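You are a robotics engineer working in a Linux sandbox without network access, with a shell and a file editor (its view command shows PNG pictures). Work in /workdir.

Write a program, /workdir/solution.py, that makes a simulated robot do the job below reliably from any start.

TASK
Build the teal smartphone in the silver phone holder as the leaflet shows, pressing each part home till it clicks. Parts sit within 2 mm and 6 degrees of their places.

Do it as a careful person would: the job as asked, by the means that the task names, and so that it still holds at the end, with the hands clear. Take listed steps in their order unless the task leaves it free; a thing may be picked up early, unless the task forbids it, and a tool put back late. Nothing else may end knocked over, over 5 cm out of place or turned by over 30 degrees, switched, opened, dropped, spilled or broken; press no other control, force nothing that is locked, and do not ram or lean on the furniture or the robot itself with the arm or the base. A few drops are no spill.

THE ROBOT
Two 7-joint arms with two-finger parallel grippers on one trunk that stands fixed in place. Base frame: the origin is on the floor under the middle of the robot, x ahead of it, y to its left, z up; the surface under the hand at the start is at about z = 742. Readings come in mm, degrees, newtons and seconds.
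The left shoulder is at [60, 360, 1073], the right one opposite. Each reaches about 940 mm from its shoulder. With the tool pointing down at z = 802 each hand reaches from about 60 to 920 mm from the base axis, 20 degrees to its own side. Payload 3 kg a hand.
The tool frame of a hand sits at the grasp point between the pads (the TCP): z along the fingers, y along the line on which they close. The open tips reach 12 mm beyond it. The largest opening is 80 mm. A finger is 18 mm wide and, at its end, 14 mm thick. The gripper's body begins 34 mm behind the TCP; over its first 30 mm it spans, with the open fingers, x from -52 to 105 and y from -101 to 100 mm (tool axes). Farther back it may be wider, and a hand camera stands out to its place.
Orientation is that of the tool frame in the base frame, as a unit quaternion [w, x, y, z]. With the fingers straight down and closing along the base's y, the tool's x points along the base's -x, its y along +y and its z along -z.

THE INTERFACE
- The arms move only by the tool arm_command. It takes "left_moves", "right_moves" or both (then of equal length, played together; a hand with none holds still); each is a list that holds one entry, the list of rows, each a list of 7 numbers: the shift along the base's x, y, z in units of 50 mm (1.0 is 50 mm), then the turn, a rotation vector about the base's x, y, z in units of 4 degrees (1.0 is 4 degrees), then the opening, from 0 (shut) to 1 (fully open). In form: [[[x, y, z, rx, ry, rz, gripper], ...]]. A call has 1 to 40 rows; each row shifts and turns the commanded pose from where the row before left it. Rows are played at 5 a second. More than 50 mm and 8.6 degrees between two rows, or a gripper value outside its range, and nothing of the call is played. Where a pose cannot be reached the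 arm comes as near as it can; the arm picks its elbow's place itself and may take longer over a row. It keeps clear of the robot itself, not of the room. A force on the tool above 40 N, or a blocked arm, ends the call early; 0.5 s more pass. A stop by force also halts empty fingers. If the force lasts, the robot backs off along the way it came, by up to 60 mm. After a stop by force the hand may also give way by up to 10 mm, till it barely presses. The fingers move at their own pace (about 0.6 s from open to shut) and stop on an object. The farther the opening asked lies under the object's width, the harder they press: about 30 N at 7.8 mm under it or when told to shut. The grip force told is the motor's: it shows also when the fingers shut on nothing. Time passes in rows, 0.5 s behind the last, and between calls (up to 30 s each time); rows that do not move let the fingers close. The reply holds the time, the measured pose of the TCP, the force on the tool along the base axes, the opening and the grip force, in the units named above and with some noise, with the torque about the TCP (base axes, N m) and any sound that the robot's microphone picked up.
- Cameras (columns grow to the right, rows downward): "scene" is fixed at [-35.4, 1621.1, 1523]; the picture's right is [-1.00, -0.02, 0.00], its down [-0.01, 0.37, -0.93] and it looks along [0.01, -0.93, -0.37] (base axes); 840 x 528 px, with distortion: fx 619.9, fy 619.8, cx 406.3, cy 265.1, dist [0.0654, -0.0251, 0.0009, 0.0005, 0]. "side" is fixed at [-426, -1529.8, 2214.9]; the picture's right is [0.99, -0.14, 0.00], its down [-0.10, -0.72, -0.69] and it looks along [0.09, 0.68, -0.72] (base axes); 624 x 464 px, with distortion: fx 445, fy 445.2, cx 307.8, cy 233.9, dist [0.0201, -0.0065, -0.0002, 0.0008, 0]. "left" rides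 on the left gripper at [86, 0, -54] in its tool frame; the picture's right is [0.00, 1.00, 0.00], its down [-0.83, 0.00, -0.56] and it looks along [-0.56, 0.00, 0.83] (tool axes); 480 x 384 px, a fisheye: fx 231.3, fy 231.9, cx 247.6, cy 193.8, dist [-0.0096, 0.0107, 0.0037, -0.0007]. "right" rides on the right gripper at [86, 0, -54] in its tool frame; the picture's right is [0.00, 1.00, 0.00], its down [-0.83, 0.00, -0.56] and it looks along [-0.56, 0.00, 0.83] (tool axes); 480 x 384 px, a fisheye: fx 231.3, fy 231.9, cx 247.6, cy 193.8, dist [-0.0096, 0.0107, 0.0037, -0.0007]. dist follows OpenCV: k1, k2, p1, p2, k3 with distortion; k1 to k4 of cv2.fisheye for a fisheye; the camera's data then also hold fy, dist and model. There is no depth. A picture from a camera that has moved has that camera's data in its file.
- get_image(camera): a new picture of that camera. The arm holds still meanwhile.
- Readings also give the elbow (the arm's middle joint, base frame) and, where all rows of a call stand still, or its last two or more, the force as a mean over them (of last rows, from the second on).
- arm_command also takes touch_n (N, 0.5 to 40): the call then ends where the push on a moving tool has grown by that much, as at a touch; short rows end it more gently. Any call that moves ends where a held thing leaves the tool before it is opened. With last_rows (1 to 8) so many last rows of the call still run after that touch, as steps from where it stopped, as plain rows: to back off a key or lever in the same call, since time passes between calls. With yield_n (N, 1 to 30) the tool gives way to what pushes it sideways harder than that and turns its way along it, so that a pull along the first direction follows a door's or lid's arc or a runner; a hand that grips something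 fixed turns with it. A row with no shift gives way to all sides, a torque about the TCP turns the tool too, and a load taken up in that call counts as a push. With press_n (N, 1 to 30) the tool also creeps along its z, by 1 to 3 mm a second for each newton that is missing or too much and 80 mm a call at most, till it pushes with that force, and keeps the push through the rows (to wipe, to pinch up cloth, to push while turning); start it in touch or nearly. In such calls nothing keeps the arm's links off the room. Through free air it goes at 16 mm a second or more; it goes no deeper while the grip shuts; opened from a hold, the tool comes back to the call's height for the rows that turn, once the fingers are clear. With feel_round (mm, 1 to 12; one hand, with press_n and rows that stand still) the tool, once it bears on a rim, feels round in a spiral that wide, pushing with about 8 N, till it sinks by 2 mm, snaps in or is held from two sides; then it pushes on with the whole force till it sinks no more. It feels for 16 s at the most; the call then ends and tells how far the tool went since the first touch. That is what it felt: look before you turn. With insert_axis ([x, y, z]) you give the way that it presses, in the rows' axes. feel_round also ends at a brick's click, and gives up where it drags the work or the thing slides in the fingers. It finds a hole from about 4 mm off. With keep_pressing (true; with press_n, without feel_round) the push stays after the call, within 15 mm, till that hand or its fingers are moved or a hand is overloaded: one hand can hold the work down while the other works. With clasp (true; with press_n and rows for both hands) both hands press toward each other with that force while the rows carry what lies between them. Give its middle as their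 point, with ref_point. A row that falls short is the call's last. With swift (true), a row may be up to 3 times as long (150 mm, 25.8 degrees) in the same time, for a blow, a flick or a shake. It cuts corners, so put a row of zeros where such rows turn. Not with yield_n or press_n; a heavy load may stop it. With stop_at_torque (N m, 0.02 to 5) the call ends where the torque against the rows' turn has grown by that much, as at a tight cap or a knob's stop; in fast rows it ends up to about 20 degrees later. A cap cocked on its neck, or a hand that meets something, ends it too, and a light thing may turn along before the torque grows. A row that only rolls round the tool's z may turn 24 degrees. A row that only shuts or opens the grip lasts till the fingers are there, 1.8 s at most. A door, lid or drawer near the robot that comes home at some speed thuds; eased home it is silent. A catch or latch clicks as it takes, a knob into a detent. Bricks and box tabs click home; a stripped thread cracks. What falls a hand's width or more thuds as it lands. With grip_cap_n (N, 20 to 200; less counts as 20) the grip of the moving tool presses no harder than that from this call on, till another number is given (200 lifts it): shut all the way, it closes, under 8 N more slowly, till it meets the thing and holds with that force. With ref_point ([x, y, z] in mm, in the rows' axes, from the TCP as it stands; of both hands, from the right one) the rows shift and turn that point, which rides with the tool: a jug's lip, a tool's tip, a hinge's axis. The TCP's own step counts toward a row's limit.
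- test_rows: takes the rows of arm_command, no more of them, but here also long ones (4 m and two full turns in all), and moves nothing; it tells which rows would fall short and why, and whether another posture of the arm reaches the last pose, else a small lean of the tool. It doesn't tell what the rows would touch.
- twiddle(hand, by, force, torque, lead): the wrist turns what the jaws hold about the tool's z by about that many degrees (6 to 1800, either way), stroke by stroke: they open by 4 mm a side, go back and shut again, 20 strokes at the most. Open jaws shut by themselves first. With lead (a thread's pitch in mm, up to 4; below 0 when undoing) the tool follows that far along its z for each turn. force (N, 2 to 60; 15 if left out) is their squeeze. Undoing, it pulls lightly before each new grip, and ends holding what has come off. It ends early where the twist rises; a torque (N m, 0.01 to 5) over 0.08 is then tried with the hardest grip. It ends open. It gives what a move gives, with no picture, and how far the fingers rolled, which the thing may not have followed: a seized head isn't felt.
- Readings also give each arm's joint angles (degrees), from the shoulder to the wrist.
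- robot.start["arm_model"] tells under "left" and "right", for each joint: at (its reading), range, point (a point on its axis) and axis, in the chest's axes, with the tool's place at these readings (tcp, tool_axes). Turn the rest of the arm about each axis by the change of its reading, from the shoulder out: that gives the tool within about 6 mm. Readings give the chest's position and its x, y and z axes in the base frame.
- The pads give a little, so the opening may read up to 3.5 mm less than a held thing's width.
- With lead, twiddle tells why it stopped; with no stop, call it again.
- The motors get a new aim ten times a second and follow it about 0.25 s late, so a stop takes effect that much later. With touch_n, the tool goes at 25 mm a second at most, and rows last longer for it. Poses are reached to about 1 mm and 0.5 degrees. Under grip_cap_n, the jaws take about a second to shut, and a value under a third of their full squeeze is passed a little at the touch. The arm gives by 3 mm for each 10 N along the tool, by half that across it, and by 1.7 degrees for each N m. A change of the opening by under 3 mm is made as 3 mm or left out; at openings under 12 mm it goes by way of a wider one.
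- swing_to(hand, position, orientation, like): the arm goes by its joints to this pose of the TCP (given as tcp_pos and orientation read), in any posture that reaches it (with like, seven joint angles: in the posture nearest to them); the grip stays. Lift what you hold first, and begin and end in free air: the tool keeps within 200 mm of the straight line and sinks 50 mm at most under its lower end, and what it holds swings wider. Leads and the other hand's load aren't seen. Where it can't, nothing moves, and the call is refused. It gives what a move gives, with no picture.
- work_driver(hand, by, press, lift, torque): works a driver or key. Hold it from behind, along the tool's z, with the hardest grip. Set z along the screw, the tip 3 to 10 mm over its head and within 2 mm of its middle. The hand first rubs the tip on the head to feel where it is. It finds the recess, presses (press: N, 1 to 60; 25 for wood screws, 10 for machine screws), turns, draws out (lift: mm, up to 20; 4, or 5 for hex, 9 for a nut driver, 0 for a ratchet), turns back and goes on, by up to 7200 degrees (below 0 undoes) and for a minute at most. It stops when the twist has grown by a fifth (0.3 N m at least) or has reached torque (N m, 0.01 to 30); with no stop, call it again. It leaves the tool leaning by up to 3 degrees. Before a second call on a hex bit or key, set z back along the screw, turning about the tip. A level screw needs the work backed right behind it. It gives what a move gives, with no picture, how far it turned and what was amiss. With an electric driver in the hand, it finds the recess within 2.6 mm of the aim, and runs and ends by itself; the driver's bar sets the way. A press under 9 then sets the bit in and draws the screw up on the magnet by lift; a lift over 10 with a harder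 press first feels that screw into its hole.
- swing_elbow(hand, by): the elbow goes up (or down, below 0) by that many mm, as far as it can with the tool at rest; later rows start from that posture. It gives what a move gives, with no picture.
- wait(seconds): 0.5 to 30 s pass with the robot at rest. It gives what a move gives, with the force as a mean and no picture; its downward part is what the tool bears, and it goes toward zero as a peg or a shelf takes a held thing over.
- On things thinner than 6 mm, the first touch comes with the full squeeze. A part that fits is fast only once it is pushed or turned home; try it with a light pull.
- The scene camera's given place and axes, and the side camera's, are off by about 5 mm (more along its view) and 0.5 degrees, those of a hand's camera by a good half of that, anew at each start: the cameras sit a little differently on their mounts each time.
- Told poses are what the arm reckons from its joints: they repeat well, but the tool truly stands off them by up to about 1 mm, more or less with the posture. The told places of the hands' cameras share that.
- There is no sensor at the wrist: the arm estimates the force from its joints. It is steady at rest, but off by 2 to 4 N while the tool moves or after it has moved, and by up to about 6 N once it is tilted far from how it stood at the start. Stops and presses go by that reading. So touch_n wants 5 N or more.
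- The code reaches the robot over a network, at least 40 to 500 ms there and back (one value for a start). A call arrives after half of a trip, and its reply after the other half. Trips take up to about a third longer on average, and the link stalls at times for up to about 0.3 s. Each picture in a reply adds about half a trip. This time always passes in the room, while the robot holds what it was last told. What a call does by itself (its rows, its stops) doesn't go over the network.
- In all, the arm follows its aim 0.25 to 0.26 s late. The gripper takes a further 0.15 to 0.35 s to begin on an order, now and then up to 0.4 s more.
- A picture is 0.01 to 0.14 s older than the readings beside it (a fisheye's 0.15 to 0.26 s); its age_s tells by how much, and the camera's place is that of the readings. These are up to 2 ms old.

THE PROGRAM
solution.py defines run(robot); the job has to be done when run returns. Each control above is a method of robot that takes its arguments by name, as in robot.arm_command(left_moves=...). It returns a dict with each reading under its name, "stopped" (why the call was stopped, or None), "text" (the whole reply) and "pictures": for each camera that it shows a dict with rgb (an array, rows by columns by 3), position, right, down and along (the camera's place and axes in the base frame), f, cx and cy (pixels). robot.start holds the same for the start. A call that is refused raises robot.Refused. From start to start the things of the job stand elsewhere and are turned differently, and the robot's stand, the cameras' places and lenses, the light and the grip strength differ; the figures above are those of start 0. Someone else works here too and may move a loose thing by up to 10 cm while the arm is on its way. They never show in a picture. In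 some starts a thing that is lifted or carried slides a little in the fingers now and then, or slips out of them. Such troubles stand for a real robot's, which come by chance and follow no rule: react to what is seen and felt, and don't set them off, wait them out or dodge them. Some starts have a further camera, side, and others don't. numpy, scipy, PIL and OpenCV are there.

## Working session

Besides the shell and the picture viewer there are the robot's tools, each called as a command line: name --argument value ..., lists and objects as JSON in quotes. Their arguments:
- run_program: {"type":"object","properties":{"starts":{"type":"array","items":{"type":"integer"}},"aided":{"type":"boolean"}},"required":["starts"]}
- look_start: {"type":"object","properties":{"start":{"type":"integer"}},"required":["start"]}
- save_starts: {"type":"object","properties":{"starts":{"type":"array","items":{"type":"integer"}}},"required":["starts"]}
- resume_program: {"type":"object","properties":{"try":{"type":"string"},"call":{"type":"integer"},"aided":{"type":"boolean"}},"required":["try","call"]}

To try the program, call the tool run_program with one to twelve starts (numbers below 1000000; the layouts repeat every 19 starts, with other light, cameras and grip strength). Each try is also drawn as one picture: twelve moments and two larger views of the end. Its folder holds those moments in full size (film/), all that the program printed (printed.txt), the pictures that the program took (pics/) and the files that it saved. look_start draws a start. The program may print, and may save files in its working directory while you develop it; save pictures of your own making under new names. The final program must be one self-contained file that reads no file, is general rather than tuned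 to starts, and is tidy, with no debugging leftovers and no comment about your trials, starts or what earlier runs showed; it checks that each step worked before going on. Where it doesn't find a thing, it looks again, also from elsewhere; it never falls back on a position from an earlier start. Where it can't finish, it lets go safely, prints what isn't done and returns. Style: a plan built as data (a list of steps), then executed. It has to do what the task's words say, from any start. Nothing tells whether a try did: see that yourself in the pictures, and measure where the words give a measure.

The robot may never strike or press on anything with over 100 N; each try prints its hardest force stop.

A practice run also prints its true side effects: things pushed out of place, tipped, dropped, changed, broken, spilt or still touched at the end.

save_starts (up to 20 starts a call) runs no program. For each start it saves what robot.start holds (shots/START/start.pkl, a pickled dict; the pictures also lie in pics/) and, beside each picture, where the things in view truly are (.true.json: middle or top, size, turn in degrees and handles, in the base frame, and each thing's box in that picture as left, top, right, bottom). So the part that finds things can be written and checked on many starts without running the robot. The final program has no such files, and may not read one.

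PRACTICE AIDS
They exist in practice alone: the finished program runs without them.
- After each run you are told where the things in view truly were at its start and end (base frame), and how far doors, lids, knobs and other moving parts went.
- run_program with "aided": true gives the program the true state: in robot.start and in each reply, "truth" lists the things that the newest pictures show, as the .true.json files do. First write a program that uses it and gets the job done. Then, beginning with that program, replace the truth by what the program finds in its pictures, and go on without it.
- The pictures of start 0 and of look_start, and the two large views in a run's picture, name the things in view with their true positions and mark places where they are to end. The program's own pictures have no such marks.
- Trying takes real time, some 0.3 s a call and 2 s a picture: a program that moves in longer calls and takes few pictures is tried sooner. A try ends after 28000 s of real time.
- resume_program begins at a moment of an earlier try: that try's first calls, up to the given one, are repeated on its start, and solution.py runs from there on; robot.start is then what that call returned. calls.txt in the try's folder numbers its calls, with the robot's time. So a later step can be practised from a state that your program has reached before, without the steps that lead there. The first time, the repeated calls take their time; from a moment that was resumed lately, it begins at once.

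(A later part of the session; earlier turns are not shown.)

```bash
cd /workdir/dev; cat src/g_bench.py
```

```text
# ---------------------------------------------------------------- what lies where

PROUD = 1.2
IN_PLACE = 1.3


class Bench:
    """The holder, the leaflet, the mat's outline, the parts built so far and the things that lie loose."""

    def __init__(self, holder, leaflet):
        self.holder, self.leaflet, self.mat = holder, leaflet, None
        self.built, self.loose = [], []

    def things(self, but=None):
        return [thing for thing in (self.holder, *self.built, *self.loose) if thing is not but]

    def backdrop(self, but=None):
        """The things that others may lie on or be seen against."""
        return [thing for thing in self.things(but) if thing in self.built or not thing.part.small]

    def seat(self, step):
        return next(thing for thing in self.things() if thing.part is step.parent).pose @ step.place

    def offset(self, step, thing):
        """How far the thing is from the step's seat, its turn included."""
        lever = 0.5 * thing.part.shape.radius * (thing.part.symmetry < 5)
        misses = [twist_between(seat, thing.pose) for seat in thing.part.likes(self.seat(step))]
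        return min(np.hypot(np.hypot(*miss[:2]), lever * np.radians(miss[5])) for miss in misses)

    def build(self, step):
        """Notes that the step's part is home."""
        seat = self.seat(step)
        self.loose = [thing for thing in self.loose if thing.part is not step.part or apart(thing.pose, seat) > 5]
        self.built.append(Thing(step.part, seat))

    def inside_mat(self, point):
        return cv2.pointPolygonTest(self.mat, tuple(map(float, point[:2])), True)

    def lying_on(self, base, but):
        return [thing for thing in self.loose if thing not in (base, but) and thing.pose[2, 3] > base.pose[2, 3] + 1.5
                and base.tops(apply(thing.pose, thing.part.shape.underside)).any()]

    def likeliest(self, part):
        """The loose thing that is known to be that part, or else the one that looks most like it."""
        def odds(thing):
            return 2 * thing.merits[part].merit - thing.merits[thing.part].merit

        sure = [thing for thing in self.loose if thing.part is part and not thing.merits]
        unsure = [thing for thing in self.loose if part in thing.merits and odds(thing) > LEAST_MERIT / 2]
        if sure:
            return min(sure, key=lambda thing: apart(thing.pose, self.holder.pose))
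        return max(unsure, key=odds, default=None)

    def chart(self, views, z, pixel):
        return Chart(views, pose(*self.holder.pose[:2, 3] + (30, 0), z), 620, 1000, pixel)

    def seek(self, chart, part):
        """Adds the part where the chart shows it best, on the mat or on other things."""
        known = self.things() if part.small else self.backdrop()
        sightings = [sighting for sighting in chart.sightings(part, known) if self.inside_mat(sighting.pose[:3, 3]) > -30]
        found = [(lying_pose(chart.views, part, sighting.pose, known), sighting) for sighting in sightings[:4 if part.small else 2]]
        found = [Sighting(lying.merit + 3 * sighting.merit, lying.pose) for lying, sighting in found
                 if lying.merit > 0 or not part.small]
        if found:
            self.loose.append(Thing(part, max(found, key=merit_of).pose))

    def gather(self, views, around=None):
        """Adds the small things that the views show on the mat, everywhere or round one pose, and that are new."""
        views = [view.without([self.leaflet, *self.backdrop()], 3) for view in views]
        chart = self.chart(views, TABLE + 3, 1.5) if around is None else Chart(views, pose(*around[:2, 3], TABLE + 3), 150, 150, 1.5)
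        for spot in chart.specks():
            frame = pose(*spot[:2], TABLE)
            known = any(thing.part.small and apart(thing.pose, frame) < 9 for thing in self.loose)
            near = best_views(views, Thing(MAIN_CAMERA, frame))
            if near and not known and self.inside_mat(spot) > -25 and self.leaflet.gaps(spot[None])[0] > 0:
                thing = identify(near, frame)
                if thing.merits[thing.part].merit > LEAST_MERIT:
                    self.loose.append(thing)

    def sight_phone(self, views, loose):
        """Refits the holder with the phone in it, and then the phone, which has a little play there."""
        views = [view.without([loose], 2) for view in views]
        group = [self.holder, *self.built]
        self.holder, *self.built = carried(group, fit(views, group, (2, 2, FIXED, FIXED, FIXED, 1), softens=(1.5, 0.0)).pose)
        if self.built:
            found = fit(views, self.built, (0.4, 0.4, FIXED, FIXED, FIXED, 0.3), [self.holder], (0.0,), raised(self.holder.pose, PAD_TOP))
            self.built = carried(self.built, found.pose)

    def measure(self, views, thing):
        """Settles what a loose thing is and how it lies, from two close views. Tells whether it is there at all."""
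        if self.holder.gaps(thing.pose[None, :3, 3] * (1, 1, 0))[0] < 0:
            self.sight_phone(views, thing)
        others = self.backdrop(thing)
        if thing.merits:
            found = identify([view.without([self.leaflet, *others], 3) for view in views], thing.pose)
            thing.part, thing.pose, thing.merits = found.part, found.pose, {}
        part = thing.part
        tilt = FIXED if part.small or tilt_of(thing.pose) < 1 else 4
        turns = (0, 90) if part.small and part.symmetry == 2 else (0,)
        fits = [fit(views, [Thing(part, thing.pose @ pose(yaw=yaw))], (4, 4, 1.5, tilt, tilt, 8), others) for yaw in turns]
        focus = np.concatenate([surroundings(part, found.pose) for found in fits])
        merit, thing.pose = max((judged(views, [Thing(part, found.pose)], others, focus) for found in fits), key=merit_of)
        if merit < LEAST_MERIT or merit < judged(views, others, (), focus).merit + LEAST_GAIN:
            self.loose.remove(thing)
        elif part.small and thing.pose[2, 3] < TABLE + 2.5:
            thing.pose = at_height(thing.pose, TABLE)
        self.gather(views, thing.pose)
        return thing in self.loose


# ---------------------------------------------------------------- where the hands go

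HOVER, CLOSE_SURVEY, SURVEY, OVERVIEW = TABLE + 45, TABLE + 100, TABLE + 145, TABLE + 310
BODY_ROOM, PICK_ROOM, SEAT_ROOM = 25.0, 2.5, 1.6
RELEASE, NARROWEST = 3.5, 12.5
SHIFTS = (0, -1, 1, -2, 2, -3.2, 3.2, -4.5, 4.5)

# The hold is the hand's pose in the part's axes, the width that of the part between the fingers, and the
# play how much narrower it may get by turning between them. The landing is how it will be turned on its seat.
Grip = namedtuple("Grip", "cost hold width play opening landing", defaults=(None, None))


def cost_of(grip):
    return grip.cost if grip else np.inf


def clearance(frames, points, things):
    """For each pose of a hand, how far its points stay from the things and the table."""
    frames = np.asarray(frames)
    placed = (points @ frames[:, :3, :3].transpose(0, 2, 1) + frames[:, None, :3, 3]).reshape(-1, 3)
    gaps = 2 * (placed[:, 2] - TABLE) + PICK_ROOM
    for thing in things:
        shape, local = thing.part.shape, apply(inverse(thing.pose), placed)
        near = (np.hypot(local[:, 0], local[:, 1]) < shape.radius + BODY_ROOM) & (local[:, 2] < shape.height + BODY_ROOM)
        gaps[near] = np.minimum(gaps[near], shape.gaps(local[near]))
    return gaps.reshape(len(frames), -1).min(axis=1)


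def holds(part, yaws, shifts, tips, leans=(0,)):
    """The ways to hold a part. A leaning hand holds it near the fingertips' lower edge."""
    handle, grips = part.handle, []
    for yaw, shift, tip, lean in itertools.product(yaws, shifts, tips, leans):
        edge = np.sign(lean) * FINGER_HALF
        hold = pose(handle.x, handle.y, tip, yaw) @ pose(x=shift + edge / 3) @ rigid(turn([0, lean, 0])) @ pose(x=-edge)
        across = np.abs(hold[:2, 1])
        width = handle.width if part.symmetry > 4 else float(across @ (handle.width, handle.length))
        play = width - (handle.width, handle.length)[across.argmax()]
        grips.append(Grip(0.12 * abs(shift) + 0.5 * (tip - tips[0]) + 0.15 * abs(lean) + 0.5 * play, hold, width, play))
    return grips


class Planner:
    """Chooses poses and ways for the hands that keep clear of the things on the bench."""

    def __init__(self, bench):
        self.bench = bench

    def room(self, frames):
        return clearance([at_height(frame, max(frame[2, 3], HOVER)) for frame in frames], BODY, [self.bench.leaflet]).min()

    def drawn_back(self, frame, distance):
        return pose(*-distance * levelled(self.bench.leaflet.pose)[:2, 0]) @ frame

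    def way(self, hand, target):
        """Waypoints to above a target: up and across, as far in front of the leaflet as need be."""
        up, over = (at_height(frame, max(hand.aim[2, 3], target[2, 3], HOVER)) for frame in (hand.aim, target))
        least = min(BODY_ROOM, self.room([up, over]) - 2)
        for back in range(0, 280, 40):
            way = [up, self.drawn_back(up, back), self.drawn_back(over, back), over]
            if self.room([frame for start, end in zip(way, way[1:]) for frame in hand.line(start, end, 20)]) > least:
                break
        return way

    def station(self, hand, frame):
        """The frame, drawn towards the shoulder and back from the leaflet as far as the hand needs."""
        while hand.stretch(frame) > ARM_REACH - 15:
            frame = pose(*(hand.shoulder - frame[:2, 3]) / 100) @ frame
        while self.room([frame]) < BODY_ROOM:
            frame = self.drawn_back(frame, 5)
        return frame

    def close_stations(self, hand, thing):
        """Two poses above a thing, a quarter turn apart."""
        x, y, z = thing.pose[:3, 3]
        stations = [self.station(hand, hand.posed(x, y, max(HOVER, z + 35), wrist)) for wrist in range(-120, 121, 30)]
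        return min([*zip(stations, stations[3:]), *zip(stations[3:], stations)],
                   key=lambda pair: sum(apart(one, thing.pose) for one in pair) + 0.05 * abs(hand.wrist(pair[0]) - hand.wrist(hand.aim)))

    def hindrance(self, hand, frames, openings, things, wanted):
        """What speaks against each pose: strain, and too little room for the gripper's body or, at each of
        the openings, for its fingers."""
        things = [self.bench.leaflet, *things]
        fingers = np.min([clearance(frames, finger_points(opening), things) for opening in openings], axis=0)
        body = clearance(frames, BODY, things)
        cost = 2 * np.maximum(wanted - fingers, 0) + 0.1 * np.maximum(BODY_ROOM - body, 0) + [hand.strain(frame) for frame in frames]
        return np.where((fingers > 0.1) & (body > 0), cost, np.inf)

    def taking(self, hand, thing, grips):
        """The grips with the opening for taking the thing where it lies, and with the cost of that added."""
        frames, widths = thing.pose @ np.array([grip.hold for grip in grips]), np.array([grip.width for grip in grips])
        openings = np.maximum(widths + [[8], [4]], NARROWEST)
        costs = np.array([self.hindrance(hand, frames, (widths, opening), self.bench.things(thing), PICK_ROOM) + penalty
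                          for penalty, opening in enumerate(openings)])
        return [grip._replace(cost=grip.cost + cost.min(), opening=opening[cost.argmin()])
                for grip, cost, opening in zip(grips, costs.T, openings.T) if np.isfinite(cost.min())]

    def seating_grip(self, hand, thing, step):
        """The best grip with which the hand can both take the thing and lay it well on its seat, or None."""
        part, turns = thing.part, np.array(thing.part.likes(np.eye(4)))
        tips = np.arange(part.handle.low, max(part.handle.top - 2, part.handle.low + 0.1), 0.8)
        seats, grips = raised(self.bench.seat(step), PROUD * step.snaps) @ turns, []
        for grip in holds(part, part.handle.yaws, SHIFTS, tips):
            openings = grip.width, max(grip.width + RELEASE, NARROWEST)
            costs = self.hindrance(hand, seats @ grip.hold, openings, self.bench.things(thing), SEAT_ROOM)
            grips += [grip._replace(cost=grip.cost + costs.min(), hold=like @ grip.hold, landing=turns[costs.argmin()] @ inverse(like))
                      for like in turns]
        good = [grip for grip in grips if grip.cost < min(map(cost_of, grips)) + 1.5]
        return min(self.taking(hand, thing, good), key=cost_of, default=None) if good else None

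    def any_grip(self, hand, thing):
        """The best grip for just moving the thing elsewhere, or None."""
        part, handle = thing.part, thing.part.handle
        shifts = np.linspace(-1, 1, 5) * max(6, 0.35 * handle.length)
        tips = np.arange(0.4 if part.small else handle.low, handle.top - 1.4, 1.3)
        if part.small:
            grips = holds(part, range(0, 360, 15), shifts, tips[:1] if thing.pose[2, 3] == TABLE else tips, np.arange(-24, 25, 8))
        else:
            grips = [grip for grip in holds(part, range(0, 360, 90), shifts, tips, (0, -8, 8)) if grip.width < FULL_OPENING - 8]
        return min(self.taking(hand, thing, grips), key=cost_of, default=None)

    def free_spot(self, hands, hand):
        """A pose for the hand on bare mat nearby, where any hand can grip its load again from any side."""
        hold = hand.grip.hold
        points = np.r_[finger_points(hand.width + 20), np.c_[disc(50), np.zeros(20)],
                       apply(inverse(hold), hand.load.part.shape.underside[::3])]
        spots = grid(np.arange(-200, 200, 20), np.arange(-400, 400, 20), [0]) + (*self.bench.holder.pose[:2, 3], TABLE)
        spots = [pose(*spot) for spot in spots if all(one.stretch(pose(*spot)) < ARM_REACH - 50 for one in hands)]
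        spots = [spot for spot in spots if self.room([spot @ pose(yaw=yaw) for yaw in range(0, 360, 45)]) > BODY_ROOM]
        lean = inverse(levelled(hold)) @ hold
        for room in (20, 8):
            for spot, wrist in itertools.product(sorted(spots, key=lambda spot: apart(spot, hand.pose)), (45, -45, 0, 90)):
                frame = hand.posed(*spot[:2, 3], TABLE + hold[2, 3], wrist) @ lean
                flat = apply(frame, points) * (1, 1, 0) + (0, 0, TABLE)
                if (min(map(self.bench.inside_mat, flat[::5])) > room and np.isfinite(hand.strain(frame))
                        and all(thing.gaps(flat).min() > room for thing in self.bench.things(hand.load))):
                    return frame
        raise Setback("the mat has no free spot")

    def press_pose(self, hand, step, thing):
        """The hand's pose with its fingertips on the part when that is home, and their opening."""
        handle, seat = step.part.handle, self.bench.seat(step)
        top = seat @ pose(handle.x, handle.y, handle.top)
        if step.brace:
            span = step.place[1, 3] - step.brace[1]
            options, opening = [(0, 0, -span / 2, yaw) for yaw in (0, 180)], span - FINGER_THICKNESS
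        else:
            shifts = itertools.product(np.arange(-4.5, 5, 1.5), np.arange(-9, 10, 1.5), (0, 90, 180, 270))
            options, opening = [(0.1 * abs(x) + 0.07 * abs(y), *apply(pose(yaw=yaw), [x, y, 0])[:2], yaw) for x, y, yaw in shifts], 0
        frames = [top @ pose(x, y, 0, yaw) for _, x, y, yaw in options]
        things = [Thing(step.part, raised(seat, -1)), *self.bench.things(thing)]
        costs = self.hindrance(hand, [raised(frame, 0.2) for frame in frames], (opening,), things, SEAT_ROOM) + [one[0] for one in options]
        if not np.isfinite(costs.min()):
            raise Setback("there is no room to press it")
        return frames[costs.argmin()], opening
```

```bash
cd /workdir/dev; cat src/h_builder.py
```

```text
# ---------------------------------------------------------------- doing the job

ROUNDS_A_STEP = 14
LIGHT_PRESS, FIRM_PRESS = 8.0, 29.0
SLIDE_PIXELS = 2


class Builder:
    """Carries out the plan's steps with whichever hand suits, one hand at a time."""

    def __init__(self, robot):
        self.sounds = Counter()
        self.hands = [Hand(robot, name, self.sounds) for name in ("left", "right")]
        self.bench, self.planner, self.hand = None, None, None

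    # Moving

    def use(self, hand):
        if hand is not self.hand:
            self.park()
        self.hand = hand

    def park(self):
        if self.hand:
            self.travel(pose(400, self.hand.side * 480, SURVEY + 60))
        self.hand = None

    def travel(self, target, opening=None):
        self.hand.move(*self.planner.way(self.hand, target), opening=opening, stride=20 if self.hand.load else 40)
        if target[2, 3] < HOVER:
            self.hand.move(target, stride=10, touch_n=SAFE_TOUCH)
        else:
            self.hand.move(target, still=1)

    def rise(self):
        self.hand.move(at_height(self.hand.aim, max(HOVER, self.hand.pose[2, 3])), stride=12)

    def look_from(self, station):
        self.travel(self.planner.station(self.hand, station), FULL_OPENING)
        return self.hand.look()

    # Getting to know the bench

    def overview(self):
        """Finds the holder and the leaflet from high up."""
        views = []
        for hand in self.hands:
            hand.move(at_height(hand.aim, max(OVERVIEW, hand.aim[2, 3])), opening=FULL_OPENING)
        for stations in (((450, 200), (620, 200)), ((540, 320), (680, 320), (540, 150))):
            for hand in self.hands:
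                own = []
                for x, y in stations:
                    hand.move(pose(x, hand.side * y, OVERVIEW), still=2)
                    own.append(hand.look())
                tint = mat_tint(own)
                hand.tint = hand.tint * tint
                for view in own:
                    view.rgb *= tint
                views += own
            holder = find_holder(views)
            if holder.merit > LEAST_MERIT:
                holder = Thing(HOLDER, holder.pose)
                return Bench(holder, Thing(LEAFLET, find_leaflet(views, holder).pose))
        raise Setback("the holder was not found")

    def calibrate_camera(self):
        """Looks at the holder from all sides to learn how the hand's camera truly sits."""
        hand, (x, y) = self.hand, self.bench.holder.pose[:2, 3]
        stations = ((130, 135), (85, 135), (85, 55), (85, -35), (85, -125), (130, -125))
        views = [self.look_from(hand.posed(x, y, TABLE + height, wrist)) for height, wrist in stations]
        correction, self.bench.holder.pose = calibrate(views, self.bench.holder)
        hand.correction = hand.correction @ correction

    def calibrate_height(self):
        """Learns at which of its readings the fingertips meet the holder's pad."""
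        pad = raised(self.bench.holder.pose, PAD_TOP)
        pad = min((pad @ pose(yaw=yaw) for yaw in (0, 180)), key=self.hand.strain)
        self.travel(raised(pad, 8), 0)
        height = self.hand.sink(raised(pad, -6)) - 6
        self.rise()
        self.hand.datum += np.clip(height, -2, 2)

    def survey(self, spots, height):
        """Views of the table from above those spots, each taken by the nearer hand."""
        views = []
        for hand in sorted(self.hands, key=lambda one: one is not self.hand):
            for spot in spots:
                if hand is min(self.hands, key=lambda one: one.stretch(pose(*spot))):
                    self.use(hand)
                    views.append(self.look_from(pose(*spot, height)).without([self.bench.leaflet], 4))
        return views

    def survey_all(self, shift=(0, 0)):
        rows = [[(x, y) for x in (-130, 20, 160)[::(-1) ** row]] for row, y in enumerate(range(-360, 361, 180))]
        return self.survey(self.bench.holder.pose[:2, 3] + shift + np.concatenate(rows), SURVEY)

    def prepare(self):
        self.bench = self.overview()
        self.planner = Planner(self.bench)
        for self.hand in self.hands:
            self.park()
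        for hand in self.hands:
            self.use(hand)
            self.calibrate_camera()
            self.calibrate_height()
        chart = self.bench.chart(self.survey_all(), TABLE + 9, 2.5)
        self.bench.mat = chart.mat()
        for part in LARGE_PARTS:
            self.bench.seek(chart, part)
        self.bench.gather(chart.views)

    # Finding a part

    def examine(self, thing, step=None):
        """Looks at a loose thing from close by, with the hand that can best bring it to the step's seat,
        or else with the nearer one. Tells whether it is there."""
        def effort(hand):
            grip = self.planner.seating_grip(hand, thing, step) if step else None
            return cost_of(grip) - 1.5 * (hand is self.hand), hand.stretch(thing.pose)

        self.use(min(self.hands, key=effort))
        return self.bench.measure([self.look_from(station) for station in self.planner.close_stations(self.hand, thing)], thing)

    def search_round(self, part, frame):
        """Looks for a part in the neighbourhood of a frame, on the mat and on other things."""
        views = self.survey(frame[:2, 3] + [(-10, -60), (100, -60), (100, 60), (-10, 60)], CLOSE_SURVEY)
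        if part.small:
            self.bench.gather(views)
            self.bench.seek(Chart(views, pose(*frame[:2, 3], TABLE + 20), 260, 260, 1.0), part)
        else:
            self.bench.seek(self.bench.chart(views, TABLE + 9, 2.5), part)

    def search_all(self, part, shift):
        """Looks for a part on the whole mat and on the phone."""
        views = self.survey_all(shift)
        if not part.small:
            self.bench.seek(self.bench.chart(views, TABLE + 9, 2.5), part)
            return
        self.bench.gather(views)
        if not self.bench.likeliest(part):
            self.search_round(part, pose(*shift / 2) @ self.bench.holder.pose)

    def locate(self, step):
        """The step's part as it lies now, measured from close by."""
        shifts = [np.array([-45, -70]), np.array([45, 70])]
        for attempt in range(14):
            thing = self.bench.likeliest(step.part)
            if thing is None and not shifts:
                break
            if thing is None:
                self.search_all(step.part, shifts.pop())
            elif self.examine(thing, step if thing.part is step.part else None):
                if thing.part is step.part:
                    return thing
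            elif attempt < 3:
                self.search_round(step.part, thing.pose)
        raise DeadEnd(f"the {step.part.name} was not found")

    # Handling a part

    def grasp(self, thing, grip):
        hand, target = self.hand, thing.pose @ grip.hold
        above = raised(target, thing.part.handle.top - grip.hold[2, 3] + 2.5)
        self.travel(raised(above, 3), grip.opening)
        hand.settle(above)
        if thing.pose[2, 3] == TABLE:
            tips = apply(target, finger_points(grip.opening))[:, 2].min() - TABLE
            excess = hand.sink(raised(target, -tips - 4)) - 4
            if excess > 2.2:
                raise Setback("a finger landed on something")
            hand.settle(raised(target, excess))
        elif hand.sink(target) > 1:
            raise Setback("a finger landed on something")
        hand.set_fingers(0)
        if not -3.5 - grip.play < hand.width - grip.width < 0.8:
            hand.set_fingers(grip.opening)
            raise Setback("the fingers did not close on it squarely")
        hand.load, hand.grip = thing, grip

    def release(self, target):
        """Lowers the load till the hand is at the target or meets something, and lets go."""
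        hand = self.hand
        try:
            hand.sink(target)
        finally:
            hand.load.pose = hand.pose @ inverse(hand.grip.hold)
            hand.load = None
            hand.set_fingers(max(hand.grip.width + RELEASE, NARROWEST))
        self.rise()

    def put_down(self):
        hand, thing = self.hand, self.hand.load
        spot = self.planner.free_spot(self.hands, hand)
        self.travel(raised(spot, 8))
        self.release(raised(spot, -4))
        thing.pose = at_height(levelled(thing.pose), TABLE)

    def set_aside(self, thing):
        grip = self.planner.any_grip(self.hand, thing)
        if grip is None:
            raise Setback(f"there is no way to grip the {thing.part.name}")
        self.grasp(thing, grip)
        self.rise()
        self.put_down()

    def lay(self, step):
        """Carries the load to its seat, unless it slides in the fingers on the way, and lets go of it there."""
        def held():
            return Thing(step.part, hand.pose @ inverse(hand.grip.hold))

        def target():
            return raised(self.bench.seat(step), PROUD * step.snaps) @ hand.grip.landing @ hand.grip.hold @ pose(y=-aside)

        hand = self.hand
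        before, taken = hand.look(), held()
        seen = fit([before], [taken], (1.5, 1.5, FIXED, FIXED, FIXED, FIXED), self.bench.backdrop(hand.load), (1.0, 0.0)).pose
        aside = 0.7 * np.clip((seen - taken.pose)[:3, 3] @ hand.pose[:3, 1], -1.2, 1.2)
        self.rise()
        beside = [at_height(target(), HOVER) @ pose(y=side * 60 * (not step.part.small)) for side in (-1, 1)]
        self.travel(self.planner.station(hand, min(beside, key=hand.stretch)))
        after = hand.look()
        if slide(before, after, Thing(step.part, seen)) > SLIDE_PIXELS:
            raise Setback("it slid in the fingers")
        self.bench.sight_phone([after], held())
        self.travel(raised(target(), 9))
        hand.settle(raised(target(), 5), 0.15)
        self.release(target())

    def snaps(self):
        return self.sounds["snap"] - self.sounds["pop"]

    def press(self, step, thing):
        """Presses the part down on its seat. Tells whether it went home."""
        hand, before = self.hand, self.snaps()
        target, opening = self.planner.press_pose(hand, step, thing)
        self.travel(raised(target, 7), opening)
        hand.settle(raised(target, 3.5), 0.5)
        height = hand.sink(raised(target, -3), FIRM_PRESS if step.snaps else LIGHT_PRESS, lambda: self.snaps() > before) - 3
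        self.rise()
        return self.snaps() > before if step.snaps else height < 1

    def free_hand(self):
        """After a setback: puts down what the hand still holds, or looks for what it has lost."""
        hand, load = self.hand, self.hand and self.hand.load
        if load:
            hand.set_fingers(0, still=8)
            hand.load = load if hand.width > 2 else None
        if hand and hand.pose[2, 3] < HOVER - 2:
            self.rise()
        if load and hand.load:
            self.put_down()
        elif load:
            self.bench.loose.remove(load)
            self.search_round(load.part, hand.pose)

    def advance(self, step, may_press):
        """Does the next thing that the step needs. Tells whether the part is home, or None if it was only moved."""
        bench, thing = self.bench, self.locate(step)
        if may_press and bench.offset(step, thing) < IN_PLACE:
            return self.press(step, thing)
        obstacles = bench.lying_on(thing, None) + bench.lying_on(bench.holder, thing)
        if obstacles:
            if self.examine(obstacles[0]):
                self.set_aside(obstacles[0])
            return None
        lies_flat = tilt_of(thing.pose) < 4 and bench.inside_mat(thing.pose[:3, 3]) > 8
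        grip = self.planner.seating_grip(self.hand, thing, step) if lies_flat else None
        if grip is None:
            self.set_aside(thing)
        else:
            self.grasp(thing, grip)
            self.lay(step)
        return None

    def do(self, step):
        before, home = self.snaps(), None
        for _ in range(ROUNDS_A_STEP):
            try:
                self.free_hand()
                home = self.advance(step, may_press=home is None)
            except Setback as setback:
                print(f"{step.part.name}: {setback}; trying again")
            if home or self.snaps() > before:
                self.bench.build(step)
                return
        raise DeadEnd(f"the {step.part.name} did not go home")

    def finish(self):
        self.free_hand()
        self.park()


def insist(action, tries=3):
    for _ in range(tries):
        try:
            return action()
        except Setback as setback:
            print(f"{setback}; trying again")
    raise DeadEnd(f"could not {action.__name__}")


def run(robot):
    builder, steps = Builder(robot), build_plan()
    try:
        try:
            insist(builder.prepare)
            while steps:
                builder.do(steps[0])
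                steps.pop(0)
        finally:
            insist(builder.finish)
    except (DeadEnd, robot.Refused) as trouble:
        print(f"Giving up: {trouble}")
    print("Not fitted: " + ", ".join(step.part.name for step in steps) if steps else "The phone is built.")
```

```bash
cd /workdir/dev; cat src/c_parts.py; cat tail_log.py; cat tail_resume.py; cat x1.py; cat t23.py; cat evs.sh; cat lib.py
```

```text
# ---------------------------------------------------------------- the things of the job

COLOURS = dict(
    ground=(140, 135, 110), silver=(140, 148, 148), steel=(130, 138, 135), white=(188, 193, 180), screw=(170, 175, 180),
    frame=(98, 105, 108), rim=(102, 110, 110), foil=(52, 56, 55), text=(105, 110, 108), label=(115, 103, 50),
    black=(27, 30, 28), rubber=(40, 44, 44), plastic=(38, 40, 39), glass=(24, 28, 31), lens=(41, 55, 92),
    yellow=(180, 152, 40), gold=(175, 148, 48), brass=(148, 125, 58), amber=(112, 82, 36), copper=(145, 95, 58),
    red=(138, 48, 34), green=(46, 80, 55), teal=(42, 120, 125), blue=(48, 63, 95), cobalt=(44, 70, 120))
SIDE_SHADE = 0.45
BOARD_TOP, RIM_TOP = 1.3, 2.55
PAD_TOP, FRAME_FLOOR, COVER_TOP = 14.0, 3.3, 10.0

# Where a part is gripped and pressed: middle, size, the lowest and highest point for the fingertips,
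# and the hand's yaws that close on it (0 closes along the part's y).
Handle = namedtuple("Handle", "x y width length low top yaws")


@dataclass(eq=False)
class Part:
    name: str
    shape: Shape
    handle: Handle = None
    symmetry: int = 1

    @property
    def small(self):
        return self.shape.radius < 15

    def likes(self, frame):
        """All poses in which the part looks and fits as in this one."""
        return [frame @ pose(yaw=360 * k / self.symmetry) for k in range(self.symmetry)]


@dataclass(eq=False)
class Thing:
    """A part at a pose; for a small one also how well each kind of part explains its pictures."""
    part: Part
    pose: np.ndarray
    merits: dict = field(default_factory=dict)

    def points(self):
        return apply(self.pose, self.part.shape.points)

    def gaps(self, points):
        return self.part.shape.gaps(apply(inverse(self.pose), points))

    def tops(self, points):
        """How high it stands under each point."""
        local = apply(inverse(self.pose), points)
        local[:, 2] = self.part.shape.tops(local)
        return np.where(local[:, 2] > 0, apply(self.pose, local)[:, 2], 0)


def module(name, colour, width, length, height, *marks):
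    """A small block with marks on its top."""
    prisms = [solid(colour, rect(width, length, radius=0.8), 0, height)] + [mark(c, o, height) for c, o in marks]
    handle = Handle(0, 0, width, length, 1.3, height, (0, 90))
    return Part(name, Shape(prisms), handle, 4 if width == length else 2)


def button(name, colour, diameter, height, *marks):
    """A small round part with marks on its top."""
    prisms = [solid(colour, disc(diameter), 0, height)] + [mark(c, o, height) for c, o in marks]
    return Part(name, Shape(prisms), Handle(0, 0, diameter, diameter, 1.3, height, (0,)), 24)


def socket(colour, width, length, x, y):
    return solid(colour, rect(width + 2.5, length + 2.5, x, y), BOARD_TOP, RIM_TOP, rect(width + 0.95, length + 0.95, x, y))


def vents(spacing):
    return [("black", disc(1.1, x, y)) for x in (-spacing, spacing) for y in (-4, 0, 4)]


def holder_prisms():
    prisms = [solid("silver", rect(93.7, 179.2, radius=7.2), 1.3, 8.45), solid("rubber", rect(43.6, 111.2), 8.45, PAD_TOP),
              mark("yellow", [[-11, 76.8], [11, 76.8], [0, 87.7]], 8.45)]
    for sx, sy in itertools.product((-1, 1), repeat=2):
        prisms += [solid("black", rect(4.84, 23.84, sx * 32.86, sy * 63.18), 8.45, 17.8),
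                   solid("black", rect(17, 4.84, sx * 21.94, sy * 72.68), 8.45, 17.8),
                   solid("screw", disc(6.5, sx * 40.6, sy * 83.65), 8.45, 10.8)]
    return prisms


def frame_prisms():
    outline = rect(60, 140, radius=7.7)
    return [solid("glass", outline, 0, 1.7), solid("frame", outline, 1.7, FRAME_FLOOR),
            solid("rim", rect(56.25, 136.1, radius=5.7), FRAME_FLOOR, 5.6, rect(53.8, 133.7, radius=4.7)),
            *[solid("rim", rect(53.8, 0.7, 0, y), FRAME_FLOOR, 4.6) for y in (-42.4, 14.1, 57.85)],
            *[solid("rim", rect(0.7, 8.7, x, 62.5), FRAME_FLOOR, 4.6) for x in (-8.55, 8.55)],
            *[solid("gold", rect(10, 5.8, x, 62.4), FRAME_FLOOR, 3.9) for x in (-16, 16)],
            mark("foil", rect(44, 46, 0, -13.8, 2.5), FRAME_FLOOR), mark("copper", rect(30, 12, 0, 27.9, 1.5), FRAME_FLOOR)]


def cover_prisms():
    prisms = [solid("teal", rect(60, 140, radius=7.8), 0, COVER_TOP),
              solid("teal", disc(17.6, 0, 16), COVER_TOP, 11.65, disc(15.8, 0, 16))]
    for x in (-16, 0, 16):
        prisms += [solid("steel", disc(14.8, x, 46.7), COVER_TOP, 11.65, disc(12.5, x, 46.7)),
                   mark("plastic", disc(8.8, x, 46.7), COVER_TOP)]
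    return prisms


HOLDER = Part("phone holder", Shape(holder_prisms()))
REST = Part("board rest", Shape([solid("black", rect(270, 28.6), 0, 4),
                                 *[solid("rubber", rect(270, 7.5, 0, y), 4, 11) for y in (-10.55, 10.55)]]), symmetry=2)
LEAFLET = Part("leaflet", Shape([solid("white", rect(310, 420, 155, 0), -3, 0)]))
FRAME = Part("phone frame", Shape(frame_prisms()), Handle(0, 0, 60, 140, 1.3, 3.3, (90, 270)))
COVER = Part("back cover", Shape(cover_prisms()), Handle(0, -4, 60, 130, 3, COVER_TOP, (90, 270)))
CHARGING_BOARD = Part("charging board", Shape([
    solid("blue", rect(52.5, 23.1, radius=4), 0, BOARD_TOP), socket("black", 17, 15, -14.45, 0),
    socket("black", 8, 14, 9.63, 0), socket("black", 7, 13, 20.1, 0),
    solid("silver", rect(7.5, 12.4, 0, -4.4), BOARD_TOP, 5.4)]), Handle(0, -4.4, 7.5, 12.4, 3.1, 5.4, (0, 90, 180, 270)))
MAIN_BOARD = Part("main board", Shape([
    solid("green", rect(52.8, 41.4, radius=2.5), 0, BOARD_TOP), socket("black", 13, 13, -16, 10.5),
    socket("black", 11, 11, 0, 10.5), socket("black", 11, 14, 16, 10.5), socket("steel", 16, 14, -15.6, -10.4),
    socket("steel", 13, 14, 16, -10.4), solid("silver", rect(10, 14, 0.5, -10), BOARD_TOP, 6),
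    mark("rubber", rect(6.8, 5.9, 0.5, -11.9), 6)]), Handle(0.5, -10, 10, 14, 3.2, 6, (0, 90, 180, 270)))
BATTERY = Part("battery", Shape([
    solid("plastic", rect(52, 54, radius=2), 0, 6), mark("yellow", rect(52, 9.7, 0, 22.15, 1), 6),
    mark("text", rect(8, 8, 0, -20), 6), mark("text", rect(33, 4.5, 0, 8.5), 6),
    mark("label", rect(29, 4, 0, -10.3), 6)]), Handle(0, 0, 52, 54, 1.8, 6, (90, 270)))
EARPIECE = module("earpiece", "white", 15, 7.4, 6, ("black", rect(10.75, 3.6, radius=1.2)))
RADIO_SHIELD = module("radio shield", "steel", 13, 14, 4.1, *vents(3.5))
PROCESSOR_SHIELD = module("processor shield", "copper", 16, 14, 4.1, *vents(5))
MAIN_CAMERA = module("main camera", "plastic", 13, 13, 6.8, ("steel", disc(9.6)), ("glass", disc(6.5)), ("lens", disc(3.2)))
WIDE_CAMERA = module("wide camera", "brass", 11, 11, 6.15, ("black", disc(9.3)), ("lens", disc(3)))
ZOOM_CAMERA = module("zoom camera", "cobalt", 11, 14, 6.75, ("black", disc(9.3)), ("lens", disc(3)))
LOUDSPEAKER = module("loudspeaker", "plastic", 17, 15, 6.05,
                     ("silver", rect(13.2, 11.2, radius=2.5)), ("plastic", rect(10.2, 8.2, radius=1.5)))
VIBRATION_UNIT = module("vibration unit", "steel", 8, 14, 4.9, ("amber", rect(5, 8, radius=0.8)))
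HEADPHONE_PORT = module("headphone port", "red", 7, 13, 5.4, *[("gold", rect(4, 1.55, 0, y)) for y in (-4, 0, 4)])
LENS_CAP = button("lens cap", "black", 12, 3.8, ("steel", disc(11.2)), ("glass", disc(7.6)), ("lens", disc(3.5)))
READER = button("fingerprint reader", "white", 15, 3.7, ("brass", disc(12)), ("white", disc(11)))

LARGE_PARTS = (COVER, FRAME, REST, MAIN_BOARD, BATTERY, CHARGING_BOARD)
SMALL_PARTS = (EARPIECE, RADIO_SHIELD, PROCESSOR_SHIELD, MAIN_CAMERA, WIDE_CAMERA, ZOOM_CAMERA, LOUDSPEAKER,
               VIBRATION_UNIT, HEADPHONE_PORT, LENS_CAP, READER)


# ---------------------------------------------------------------- the plan

# A part goes to a place on its parent. With a brace, one fingertip holds the phone down at that
# point of the parent while the other presses: a press beyond the holder's pad would tip it.
Step = namedtuple("Step", "part parent place snaps brace", defaults=(True, None))


def build_plan():
    """The leaflet's panels in order. Within a panel, parts that need more finger room come first."""
    return [
        Step(FRAME, HOLDER, pose(0, 0, PAD_TOP), snaps=False),
        Step(CHARGING_BOARD, FRAME, pose(0, -54.65, FRAME_FLOOR)),
        Step(MAIN_BOARD, FRAME, pose(0, 36, FRAME_FLOOR)),
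        Step(EARPIECE, FRAME, pose(0, 62.5, FRAME_FLOOR), brace=(0, 24)),
        Step(RADIO_SHIELD, MAIN_BOARD, pose(16, -10.4, BOARD_TOP)),
        Step(PROCESSOR_SHIELD, MAIN_BOARD, pose(-15.6, -10.4, BOARD_TOP)),
        Step(WIDE_CAMERA, MAIN_BOARD, pose(0, 10.5, BOARD_TOP)),
        Step(MAIN_CAMERA, MAIN_BOARD, pose(-16, 10.5, BOARD_TOP)),
        Step(ZOOM_CAMERA, MAIN_BOARD, pose(16, 10.5, BOARD_TOP)),
        Step(LOUDSPEAKER, CHARGING_BOARD, pose(-14.45, 0, BOARD_TOP)),
        Step(VIBRATION_UNIT, CHARGING_BOARD, pose(9.63, 0, BOARD_TOP)),
        Step(HEADPHONE_PORT, CHARGING_BOARD, pose(20.1, 0, BOARD_TOP)),
        Step(BATTERY, FRAME, pose(0, -14.15, FRAME_FLOOR)),
        Step(COVER, FRAME, pose(0, 0, FRAME_FLOOR)),
        *[Step(LENS_CAP, COVER, pose(x, 46.7, COVER_TOP)) for x in (0, -16, 16)],
        Step(READER, COVER, pose(0, 16, COVER_TOP)),
    ]


import pickle,time,traceback; np.set_printoptions(suppress=True,linewidth=220)
EXTRA=True; LOG=[]; EV=[]; STATE={}; T0=time.time()
def sh(T): return np.r_[T[:3,3],yaw_of(T),tilt_of(T)].round(1).tolist()
def ev(*a): EV.append('%d '%len(LOG)+' '.join(str(x) for x in a))
def wrap(cls,name,after,before=None):
    f=getattr(cls,name)
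    def g(self,*a,**k):
        b=before(self,*a,**k) if before else None
        try: r=f(self,*a,**k)
        except Setback as e: ev('  !',name,e); raise
        after(self,r,b,*a,**k); return r
    setattr(cls,name,g)
def snap_bench():
    b=STATE['b'].bench
    return b and dict(holder=b.holder.pose,leaflet=b.leaflet.pose,mat=b.mat,built=[(t.part.name,t.pose) for t in b.built],loose=[(t.part.name,t.pose,{p.name:tuple(m) for p,m in t.merits.items()}) for t in b.loose])
def _look(self):
    reply=self.robot.get_image(camera=self.name); self.listen(reply); c=dict(reply['pictures'][self.name])
    c['rgb']=cv2.imencode('.png',c['rgb'])[1]
    c.update(hand=self.name,H=self.pose,w=self.width,truth=reply.get('truth'),X=self.correction,tint=self.tint,bench=snap_bench(),step=STATE.get('step'),
             tag=traceback.extract_stack(limit=5)[-2].name+'/'+'/'.join(f.name for f in traceback.extract_stack(limit=5)[:-2]),load=self.load and (self.load.part.name,self.grip.hold,self.grip.landing),datum=self.datum)
    LOG.append(c); return View(reply['pictures'][self.name],self.pose,self.width,self.correction,self.tint)
Hand.look=_look
_read=Hand.read
def _rd(self,reply):
    _read(self,reply); STATE['clock']=reply.get('clock'); STATE['n']=STATE.get('n',0)+1
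    if 'trace' in STATE: STATE['trace'].append((self.pose[2,3],self.force.copy(),reply.get('heard'),self.pose[:2,3]))
    elif reply.get('heard'): ev('  heard',reply['heard'])
Hand.read=_rd
def _sb(self,target,*a,**k): STATE['trace']=[]; return self.force.copy()
def _sa(self,r,f0,target,*a,**k):
    t=STATE.pop('trace'); ev('   sink',' '.join('%.1f/%.0f%s'%(z-target[2,3],F[2]-f0[2],h or '') for z,F,h,_ in t[-9:]),'xy',(self.pose-target)[:2,3].round(1),'F',(self.force-f0)[:2].round(0))
wrap(Hand,'sink',_sa,_sb)
_judged=judged
def judged(*a,**k):
    r=_judged(*a,**k); STATE['j']=(STATE.get('j',[])+[round(r.merit,2)])[-3:]; return r
def _ma(self,r,b,views,thing):
    st=STATE['stepobj']; rel=inverse(self.seat(st))@thing.pose
    tr=[t for t in (LOG[-1]['truth'] or []) if t['name'].endswith(thing.part.name)]
    tr=min(tr,key=lambda t:np.hypot(*(t['centre'][:2]-thing.pose[:2,3]))) if tr else None
    ev('  measure',STATE['b'].hand.name,b,'>',thing.part.name,r,STATE.get('jm'),sh(thing.pose) if apart(rel,np.eye(4))>8 else ('SEAT',sh(rel),'off %.2f'%self.offset(st,thing)),tr and (tr['centre'][:2],tr['foot_top_z'][0],tr['yaw'],tr['tilt']) or '')
wrap(Bench,'measure',_ma,lambda s,v,t:t.part.name[:6])
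def _gb(s,*a,**k): STATE['jm']=STATE.get('j'); return len(s.loose)
wrap(Bench,'gather',lambda s,r,n,*a,**k: len(s.loose)>n and ev('  gather',[(t.part.name[:6],*t.pose[:2,3].round().tolist(),round(float(t.merits[t.part].merit),2)) for t in s.loose[n:]]),_gb)
wrap(Bench,'seek',lambda s,r,n,c,p: ev('  seek',p.name,len(s.loose)>n and sh(s.loose[-1].pose),[(t['centre'][:2],t['foot_top_z'][0],t['yaw'],t['tilt']) for t in LOG[-1]['truth'] or [] if t['name'].endswith(p.name)]),lambda s,*a:len(s.loose))
wrap(Bench,'sight_phone',lambda s,r,b,*a: ev('   phone',twist_between(b,s.holder.pose)[[0,1,5]].round(2),s.built and twist_between(s.holder.pose,s.built[0].pose)[[0,1,5]].round(2)),lambda s,*a:s.holder.pose)
wrap(Builder,'grasp',lambda s,r,b,t,g: ev('  pick',t.part.name,'cost %.1f'%g.cost,'hold',sh(g.hold),'seatyaw',g.landing is not None and round(yaw_of(g.landing@g.hold)),round(g.width,1),round(g.opening,1),'w',s.hand.width))
_slide=slide
def slide(*a):
    r=_slide(*a)
    if r: ev('  slide',r)
    return r
wrap(Builder,'lay',lambda *a:None); wrap(Hand,'settle',lambda *a:None); wrap(Hand,'set_fingers',lambda *a,**k:None)
wrap(Builder,'put_down',lambda s,r,b: ev('  put down',sh(s.hand.pose)))
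wrap(Builder,'calibrate_height',lambda s,r,b: ev('datum',s.hand.name,round(s.hand.datum,2)))
wrap(Builder,'calibrate_camera',lambda s,r,b: ev('cal',s.hand.name,twist_between(np.eye(4),s.hand.correction).round(2),sh(s.bench.holder.pose),sh(s.bench.leaflet.pose)))
wrap(Planner,'press_pose',lambda s,r,b,h,st,t: ev('  press',sh(inverse(s.bench.seat(st))@r[0]),r[1]))
wrap(Hand,'move',lambda *a,**k:None)
def _db(s,st): STATE['step']=st.part.name; STATE['stepobj']=st; ev('==',st.part.name,'t',STATE['clock'],'real %.0f'%(time.time()-T0),'n',STATE['n']); STATE['k']=len(LOG)
wrap(Builder,'do',lambda s,r,b,st: SUM.append('%s:%d'%(st.part.name[:4],len(LOG)-STATE['k'])),_db); SUM=[]
_init=Builder.__init__
def _in(self,robot): STATE['b']=self; _init(self,robot)
Builder.__init__=_in
_run=run
def run(robot):
    try: _run(robot)
    finally:
        print(' '.join(SUM),dict(STATE['b'].sounds),'t',STATE['clock'],'real %.0f cpu %.0f'%(time.time()-T0,time.process_time()))
        open('events.txt','w').write('\n'.join(EV)+'\n'); pickle.dump(LOG,open('log.pkl','wb'))

def restore(self):
    L=pickle.load(open('/workdir/runs/%s/log.pkl'%RUN,'rb')); c=L[K]; b=c['bench']
    P={p.name:p for p in [s.part for s in build_plan()]+[REST]}
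    self.bench=Bench(Thing(HOLDER,b['holder']),Thing(LEAFLET,b['leaflet'])); self.bench.mat=b['mat']; self.planner=Planner(self.bench)
    self.bench.built=[Thing(P[n],T) for n,T in b['built']]
    self.bench.loose=[Thing(P[n],T,{P[k]:Sighting(*v) for k,v in m.items()}) for n,T,m in b['loose']]
    for h in self.hands:
        last=[x for x in L if x['hand']==h.name][-1]; h.correction,h.tint,h.datum=last['X'],last['tint'],last['datum']
        h.read(h.robot.start); h.aim=h.pose
        if h.name==c['hand']: self.hand=h
    self.sounds.clear(); self.sounds['snap']=max(len(b['built'])-1,0)
    n=len(b['built']); STATE['plan'][:]=STATE['plan'][n:n+NSTEPS]
Builder.prepare=restore
_bp=build_plan
def build_plan():
    p=_bp(); STATE.setdefault('plan',p); return p
RUN,K,NSTEPS='018_start2',54,1
_rd2=Hand.read
def _rd3(self,reply):
    _rd2(self,reply)
    if 'trace' in STATE and STATE.get('pp'): print('%s'%twist_between(STATE['pp'][0],self.pose).round(2),self.force.round(0),np.round(reply[self.name+'_torque'],2),self.width,reply.get('heard'))
Hand.read=_rd3
_pp=Planner.press_pose
def pp(s,*a):
    r=_pp(s,*a); STATE['pp']=r; return r
Planner.press_pose=pp
ROUNDS_A_STEP=1
from lib import *
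def load2(r):
    L=pickle.load(open(f'/workdir/runs/{r}/log.pkl','rb'))
    for c in L: c['rgb']=cv2.imdecode(c['rgb'],1)
    return L
PARTS['battery']=BATTERY
def things(b): return [Thing(HOLDER,b['holder'])]+[Thing(PARTS[n],T) for n,T in b['built']]+[Thing(PARTS[n],T) for n,T,m in b['loose'] if not PARTS[n].small]
if __name__=='__main__':
  for r in sys.argv[1:]:
    L=load2(r); print(r)
    for i,c in enumerate(L):
        if not c['tag'].startswith('check_hold'): continue
        name,hold,landing=c['load']; part=PARTS[name]; out=[]
        for k in (i-1,i):
            d=L[k]; v=mv(d); held=Thing(part,d['H']@inverse(hold))
            bd=[t for t in things(d['bench']) if t.part is not part]
            f=fit([v],[held],(1.5,1.5,FIXED,FIXED,FIXED,FIXED),bd); g=fit([v],[held],(1.5,1.5,1.5,FIXED,FIXED,FIXED),bd)
            rel=lambda T:(inverse(d['H'])@T)[:3,3]-inverse(hold)[:3,3]
            tr=[t for t in d['truth'] if t['name'].endswith(name)]
            tr=min(tr,key=lambda t:np.hypot(*(t['centre'][:2]-held.pose[:2,3]))) if tr else None
            out+=['fit',rel(f.pose)[:2].round(1),'fz',rel(g.pose).round(1),'tr',tr and rel(pose(*tr['centre'][:2],tr['foot_top_z'][0])).round(1),'|']
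        print('%3d %-6s %s tip %.1f'%(i,name[:6],c['hand'][0],hold[2,3]),*out)
# brief view of events: everything but routine lines
grep -vE '^[0-9]+ +(sink|phone|press|seek|datum)' $1/events.txt | grep -vE 'measure.*True \[[^]]*\] \[' | cut -c1-${2:-200}
import os; os.environ['OMP_NUM_THREADS']='1'; os.environ['OPENBLAS_NUM_THREADS']='1'
import pickle,time,sys,glob
for f in sorted(glob.glob('/workdir/dev/src/*.py')): exec(compile(open(f).read(),f,'exec'))
cv2.setNumThreads(1)
from mont import mont
np.set_printoptions(suppress=True,linewidth=170)
def told(c):
    U,_,V=np.linalg.svd(np.array([c['right'],c['down'],c['along']]).T); return rigid(U@V,c['position'])
def mkv(c,X=np.eye(4),tint=1.):
    H=rigid(c['tcp'][1]@np.diag([-1.,1,-1]),c['tcp'][0])@pose(z=-12.5)
    return View(c,H,c['w'],X,tint)
def overlay(v,things,z=4,margin=12,backdrop=()):
    px=v.project(np.concatenate([t.points() for t in things])); lo=np.maximum(px.min(0).astype(int)-margin,0); hi=np.minimum(px.max(0).astype(int)+margin,(480,384))
    im=v.rgb[lo[1]:hi[1],lo[0]:hi[0]].copy(); im[~v.clear[lo[1]:hi[1],lo[0]:hi[0]]]*=.6
    im=cv2.resize(im,None,fx=z,fy=z,interpolation=cv2.INTER_CUBIC); im=(np.clip(im/255,0,1)**.7*290).clip(0,255).astype(np.uint8)[:,:,::-1].copy()
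    cv,_=paint(things,backdrop,np.array(im.shape[1::-1]),lambda p:(v.project(p)-lo+.5)*z-.5,v.camera[:3,3])
    e=(cv!=np.roll(cv,1,0))|(cv!=np.roll(cv,1,1)); im[e]=im[e]*.4+np.array([0,0,255])*.6
    return im
def show(T): return np.r_[T[:3,3],yaw_of(T),tilt_of(T)].round(2)
def label(im,s): cv2.putText(im,s,(3,14),0,.45,(0,255,255),1); return im
def mv(c,X=None,tint=None): return View(c,c['H'],c['w'],c['X'] if X is None else X,c['tint'] if tint is None else tint)
def load(r): return pickle.load(open(glob.glob(f'/workdir/runs/{r}*')[0]+'/log.pkl','rb'))
DS={2:'015_start2',6:'015_start6',**{s:f'016_start{s}' for s in(1,3,5,8,9,11,12,14,15,17)}}
def load(r):
    L=pickle.load(open(f'/workdir/runs/{DS.get(r,r)}/log.pkl','rb'))
    if r in DS:
        for h in('left','right'):
            t=mat_tint([mv(c,tint=1.) for c in L if c['hand']==h and c['tag']=='over'])
            for c in L:
                if c['hand']==h: c['tint']=t
    return L
PARTS={p.name:p for p in [s.part for s in build_plan()]+[REST,HOLDER]}; PARTS['slim battery']=BATTERY
def tthing(t):
    p=PARTS.get(t['name'])
    return p and Thing(p,pose(*t['centre'][:2],t['foot_top_z'][0],t['yaw']))
HP={2:(680,-180),6:(580,-180),1:(530,-130),3:(530,-80),5:(530,-180),8:(580,-30),9:(680,20),11:(680,-30),12:(580,-80),14:(530,-30),15:(680,-80),17:(630,-80)}
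def holder(s): return Thing(HOLDER,pose(HP[s][0]+.4,HP[s][1],742,-90))
```

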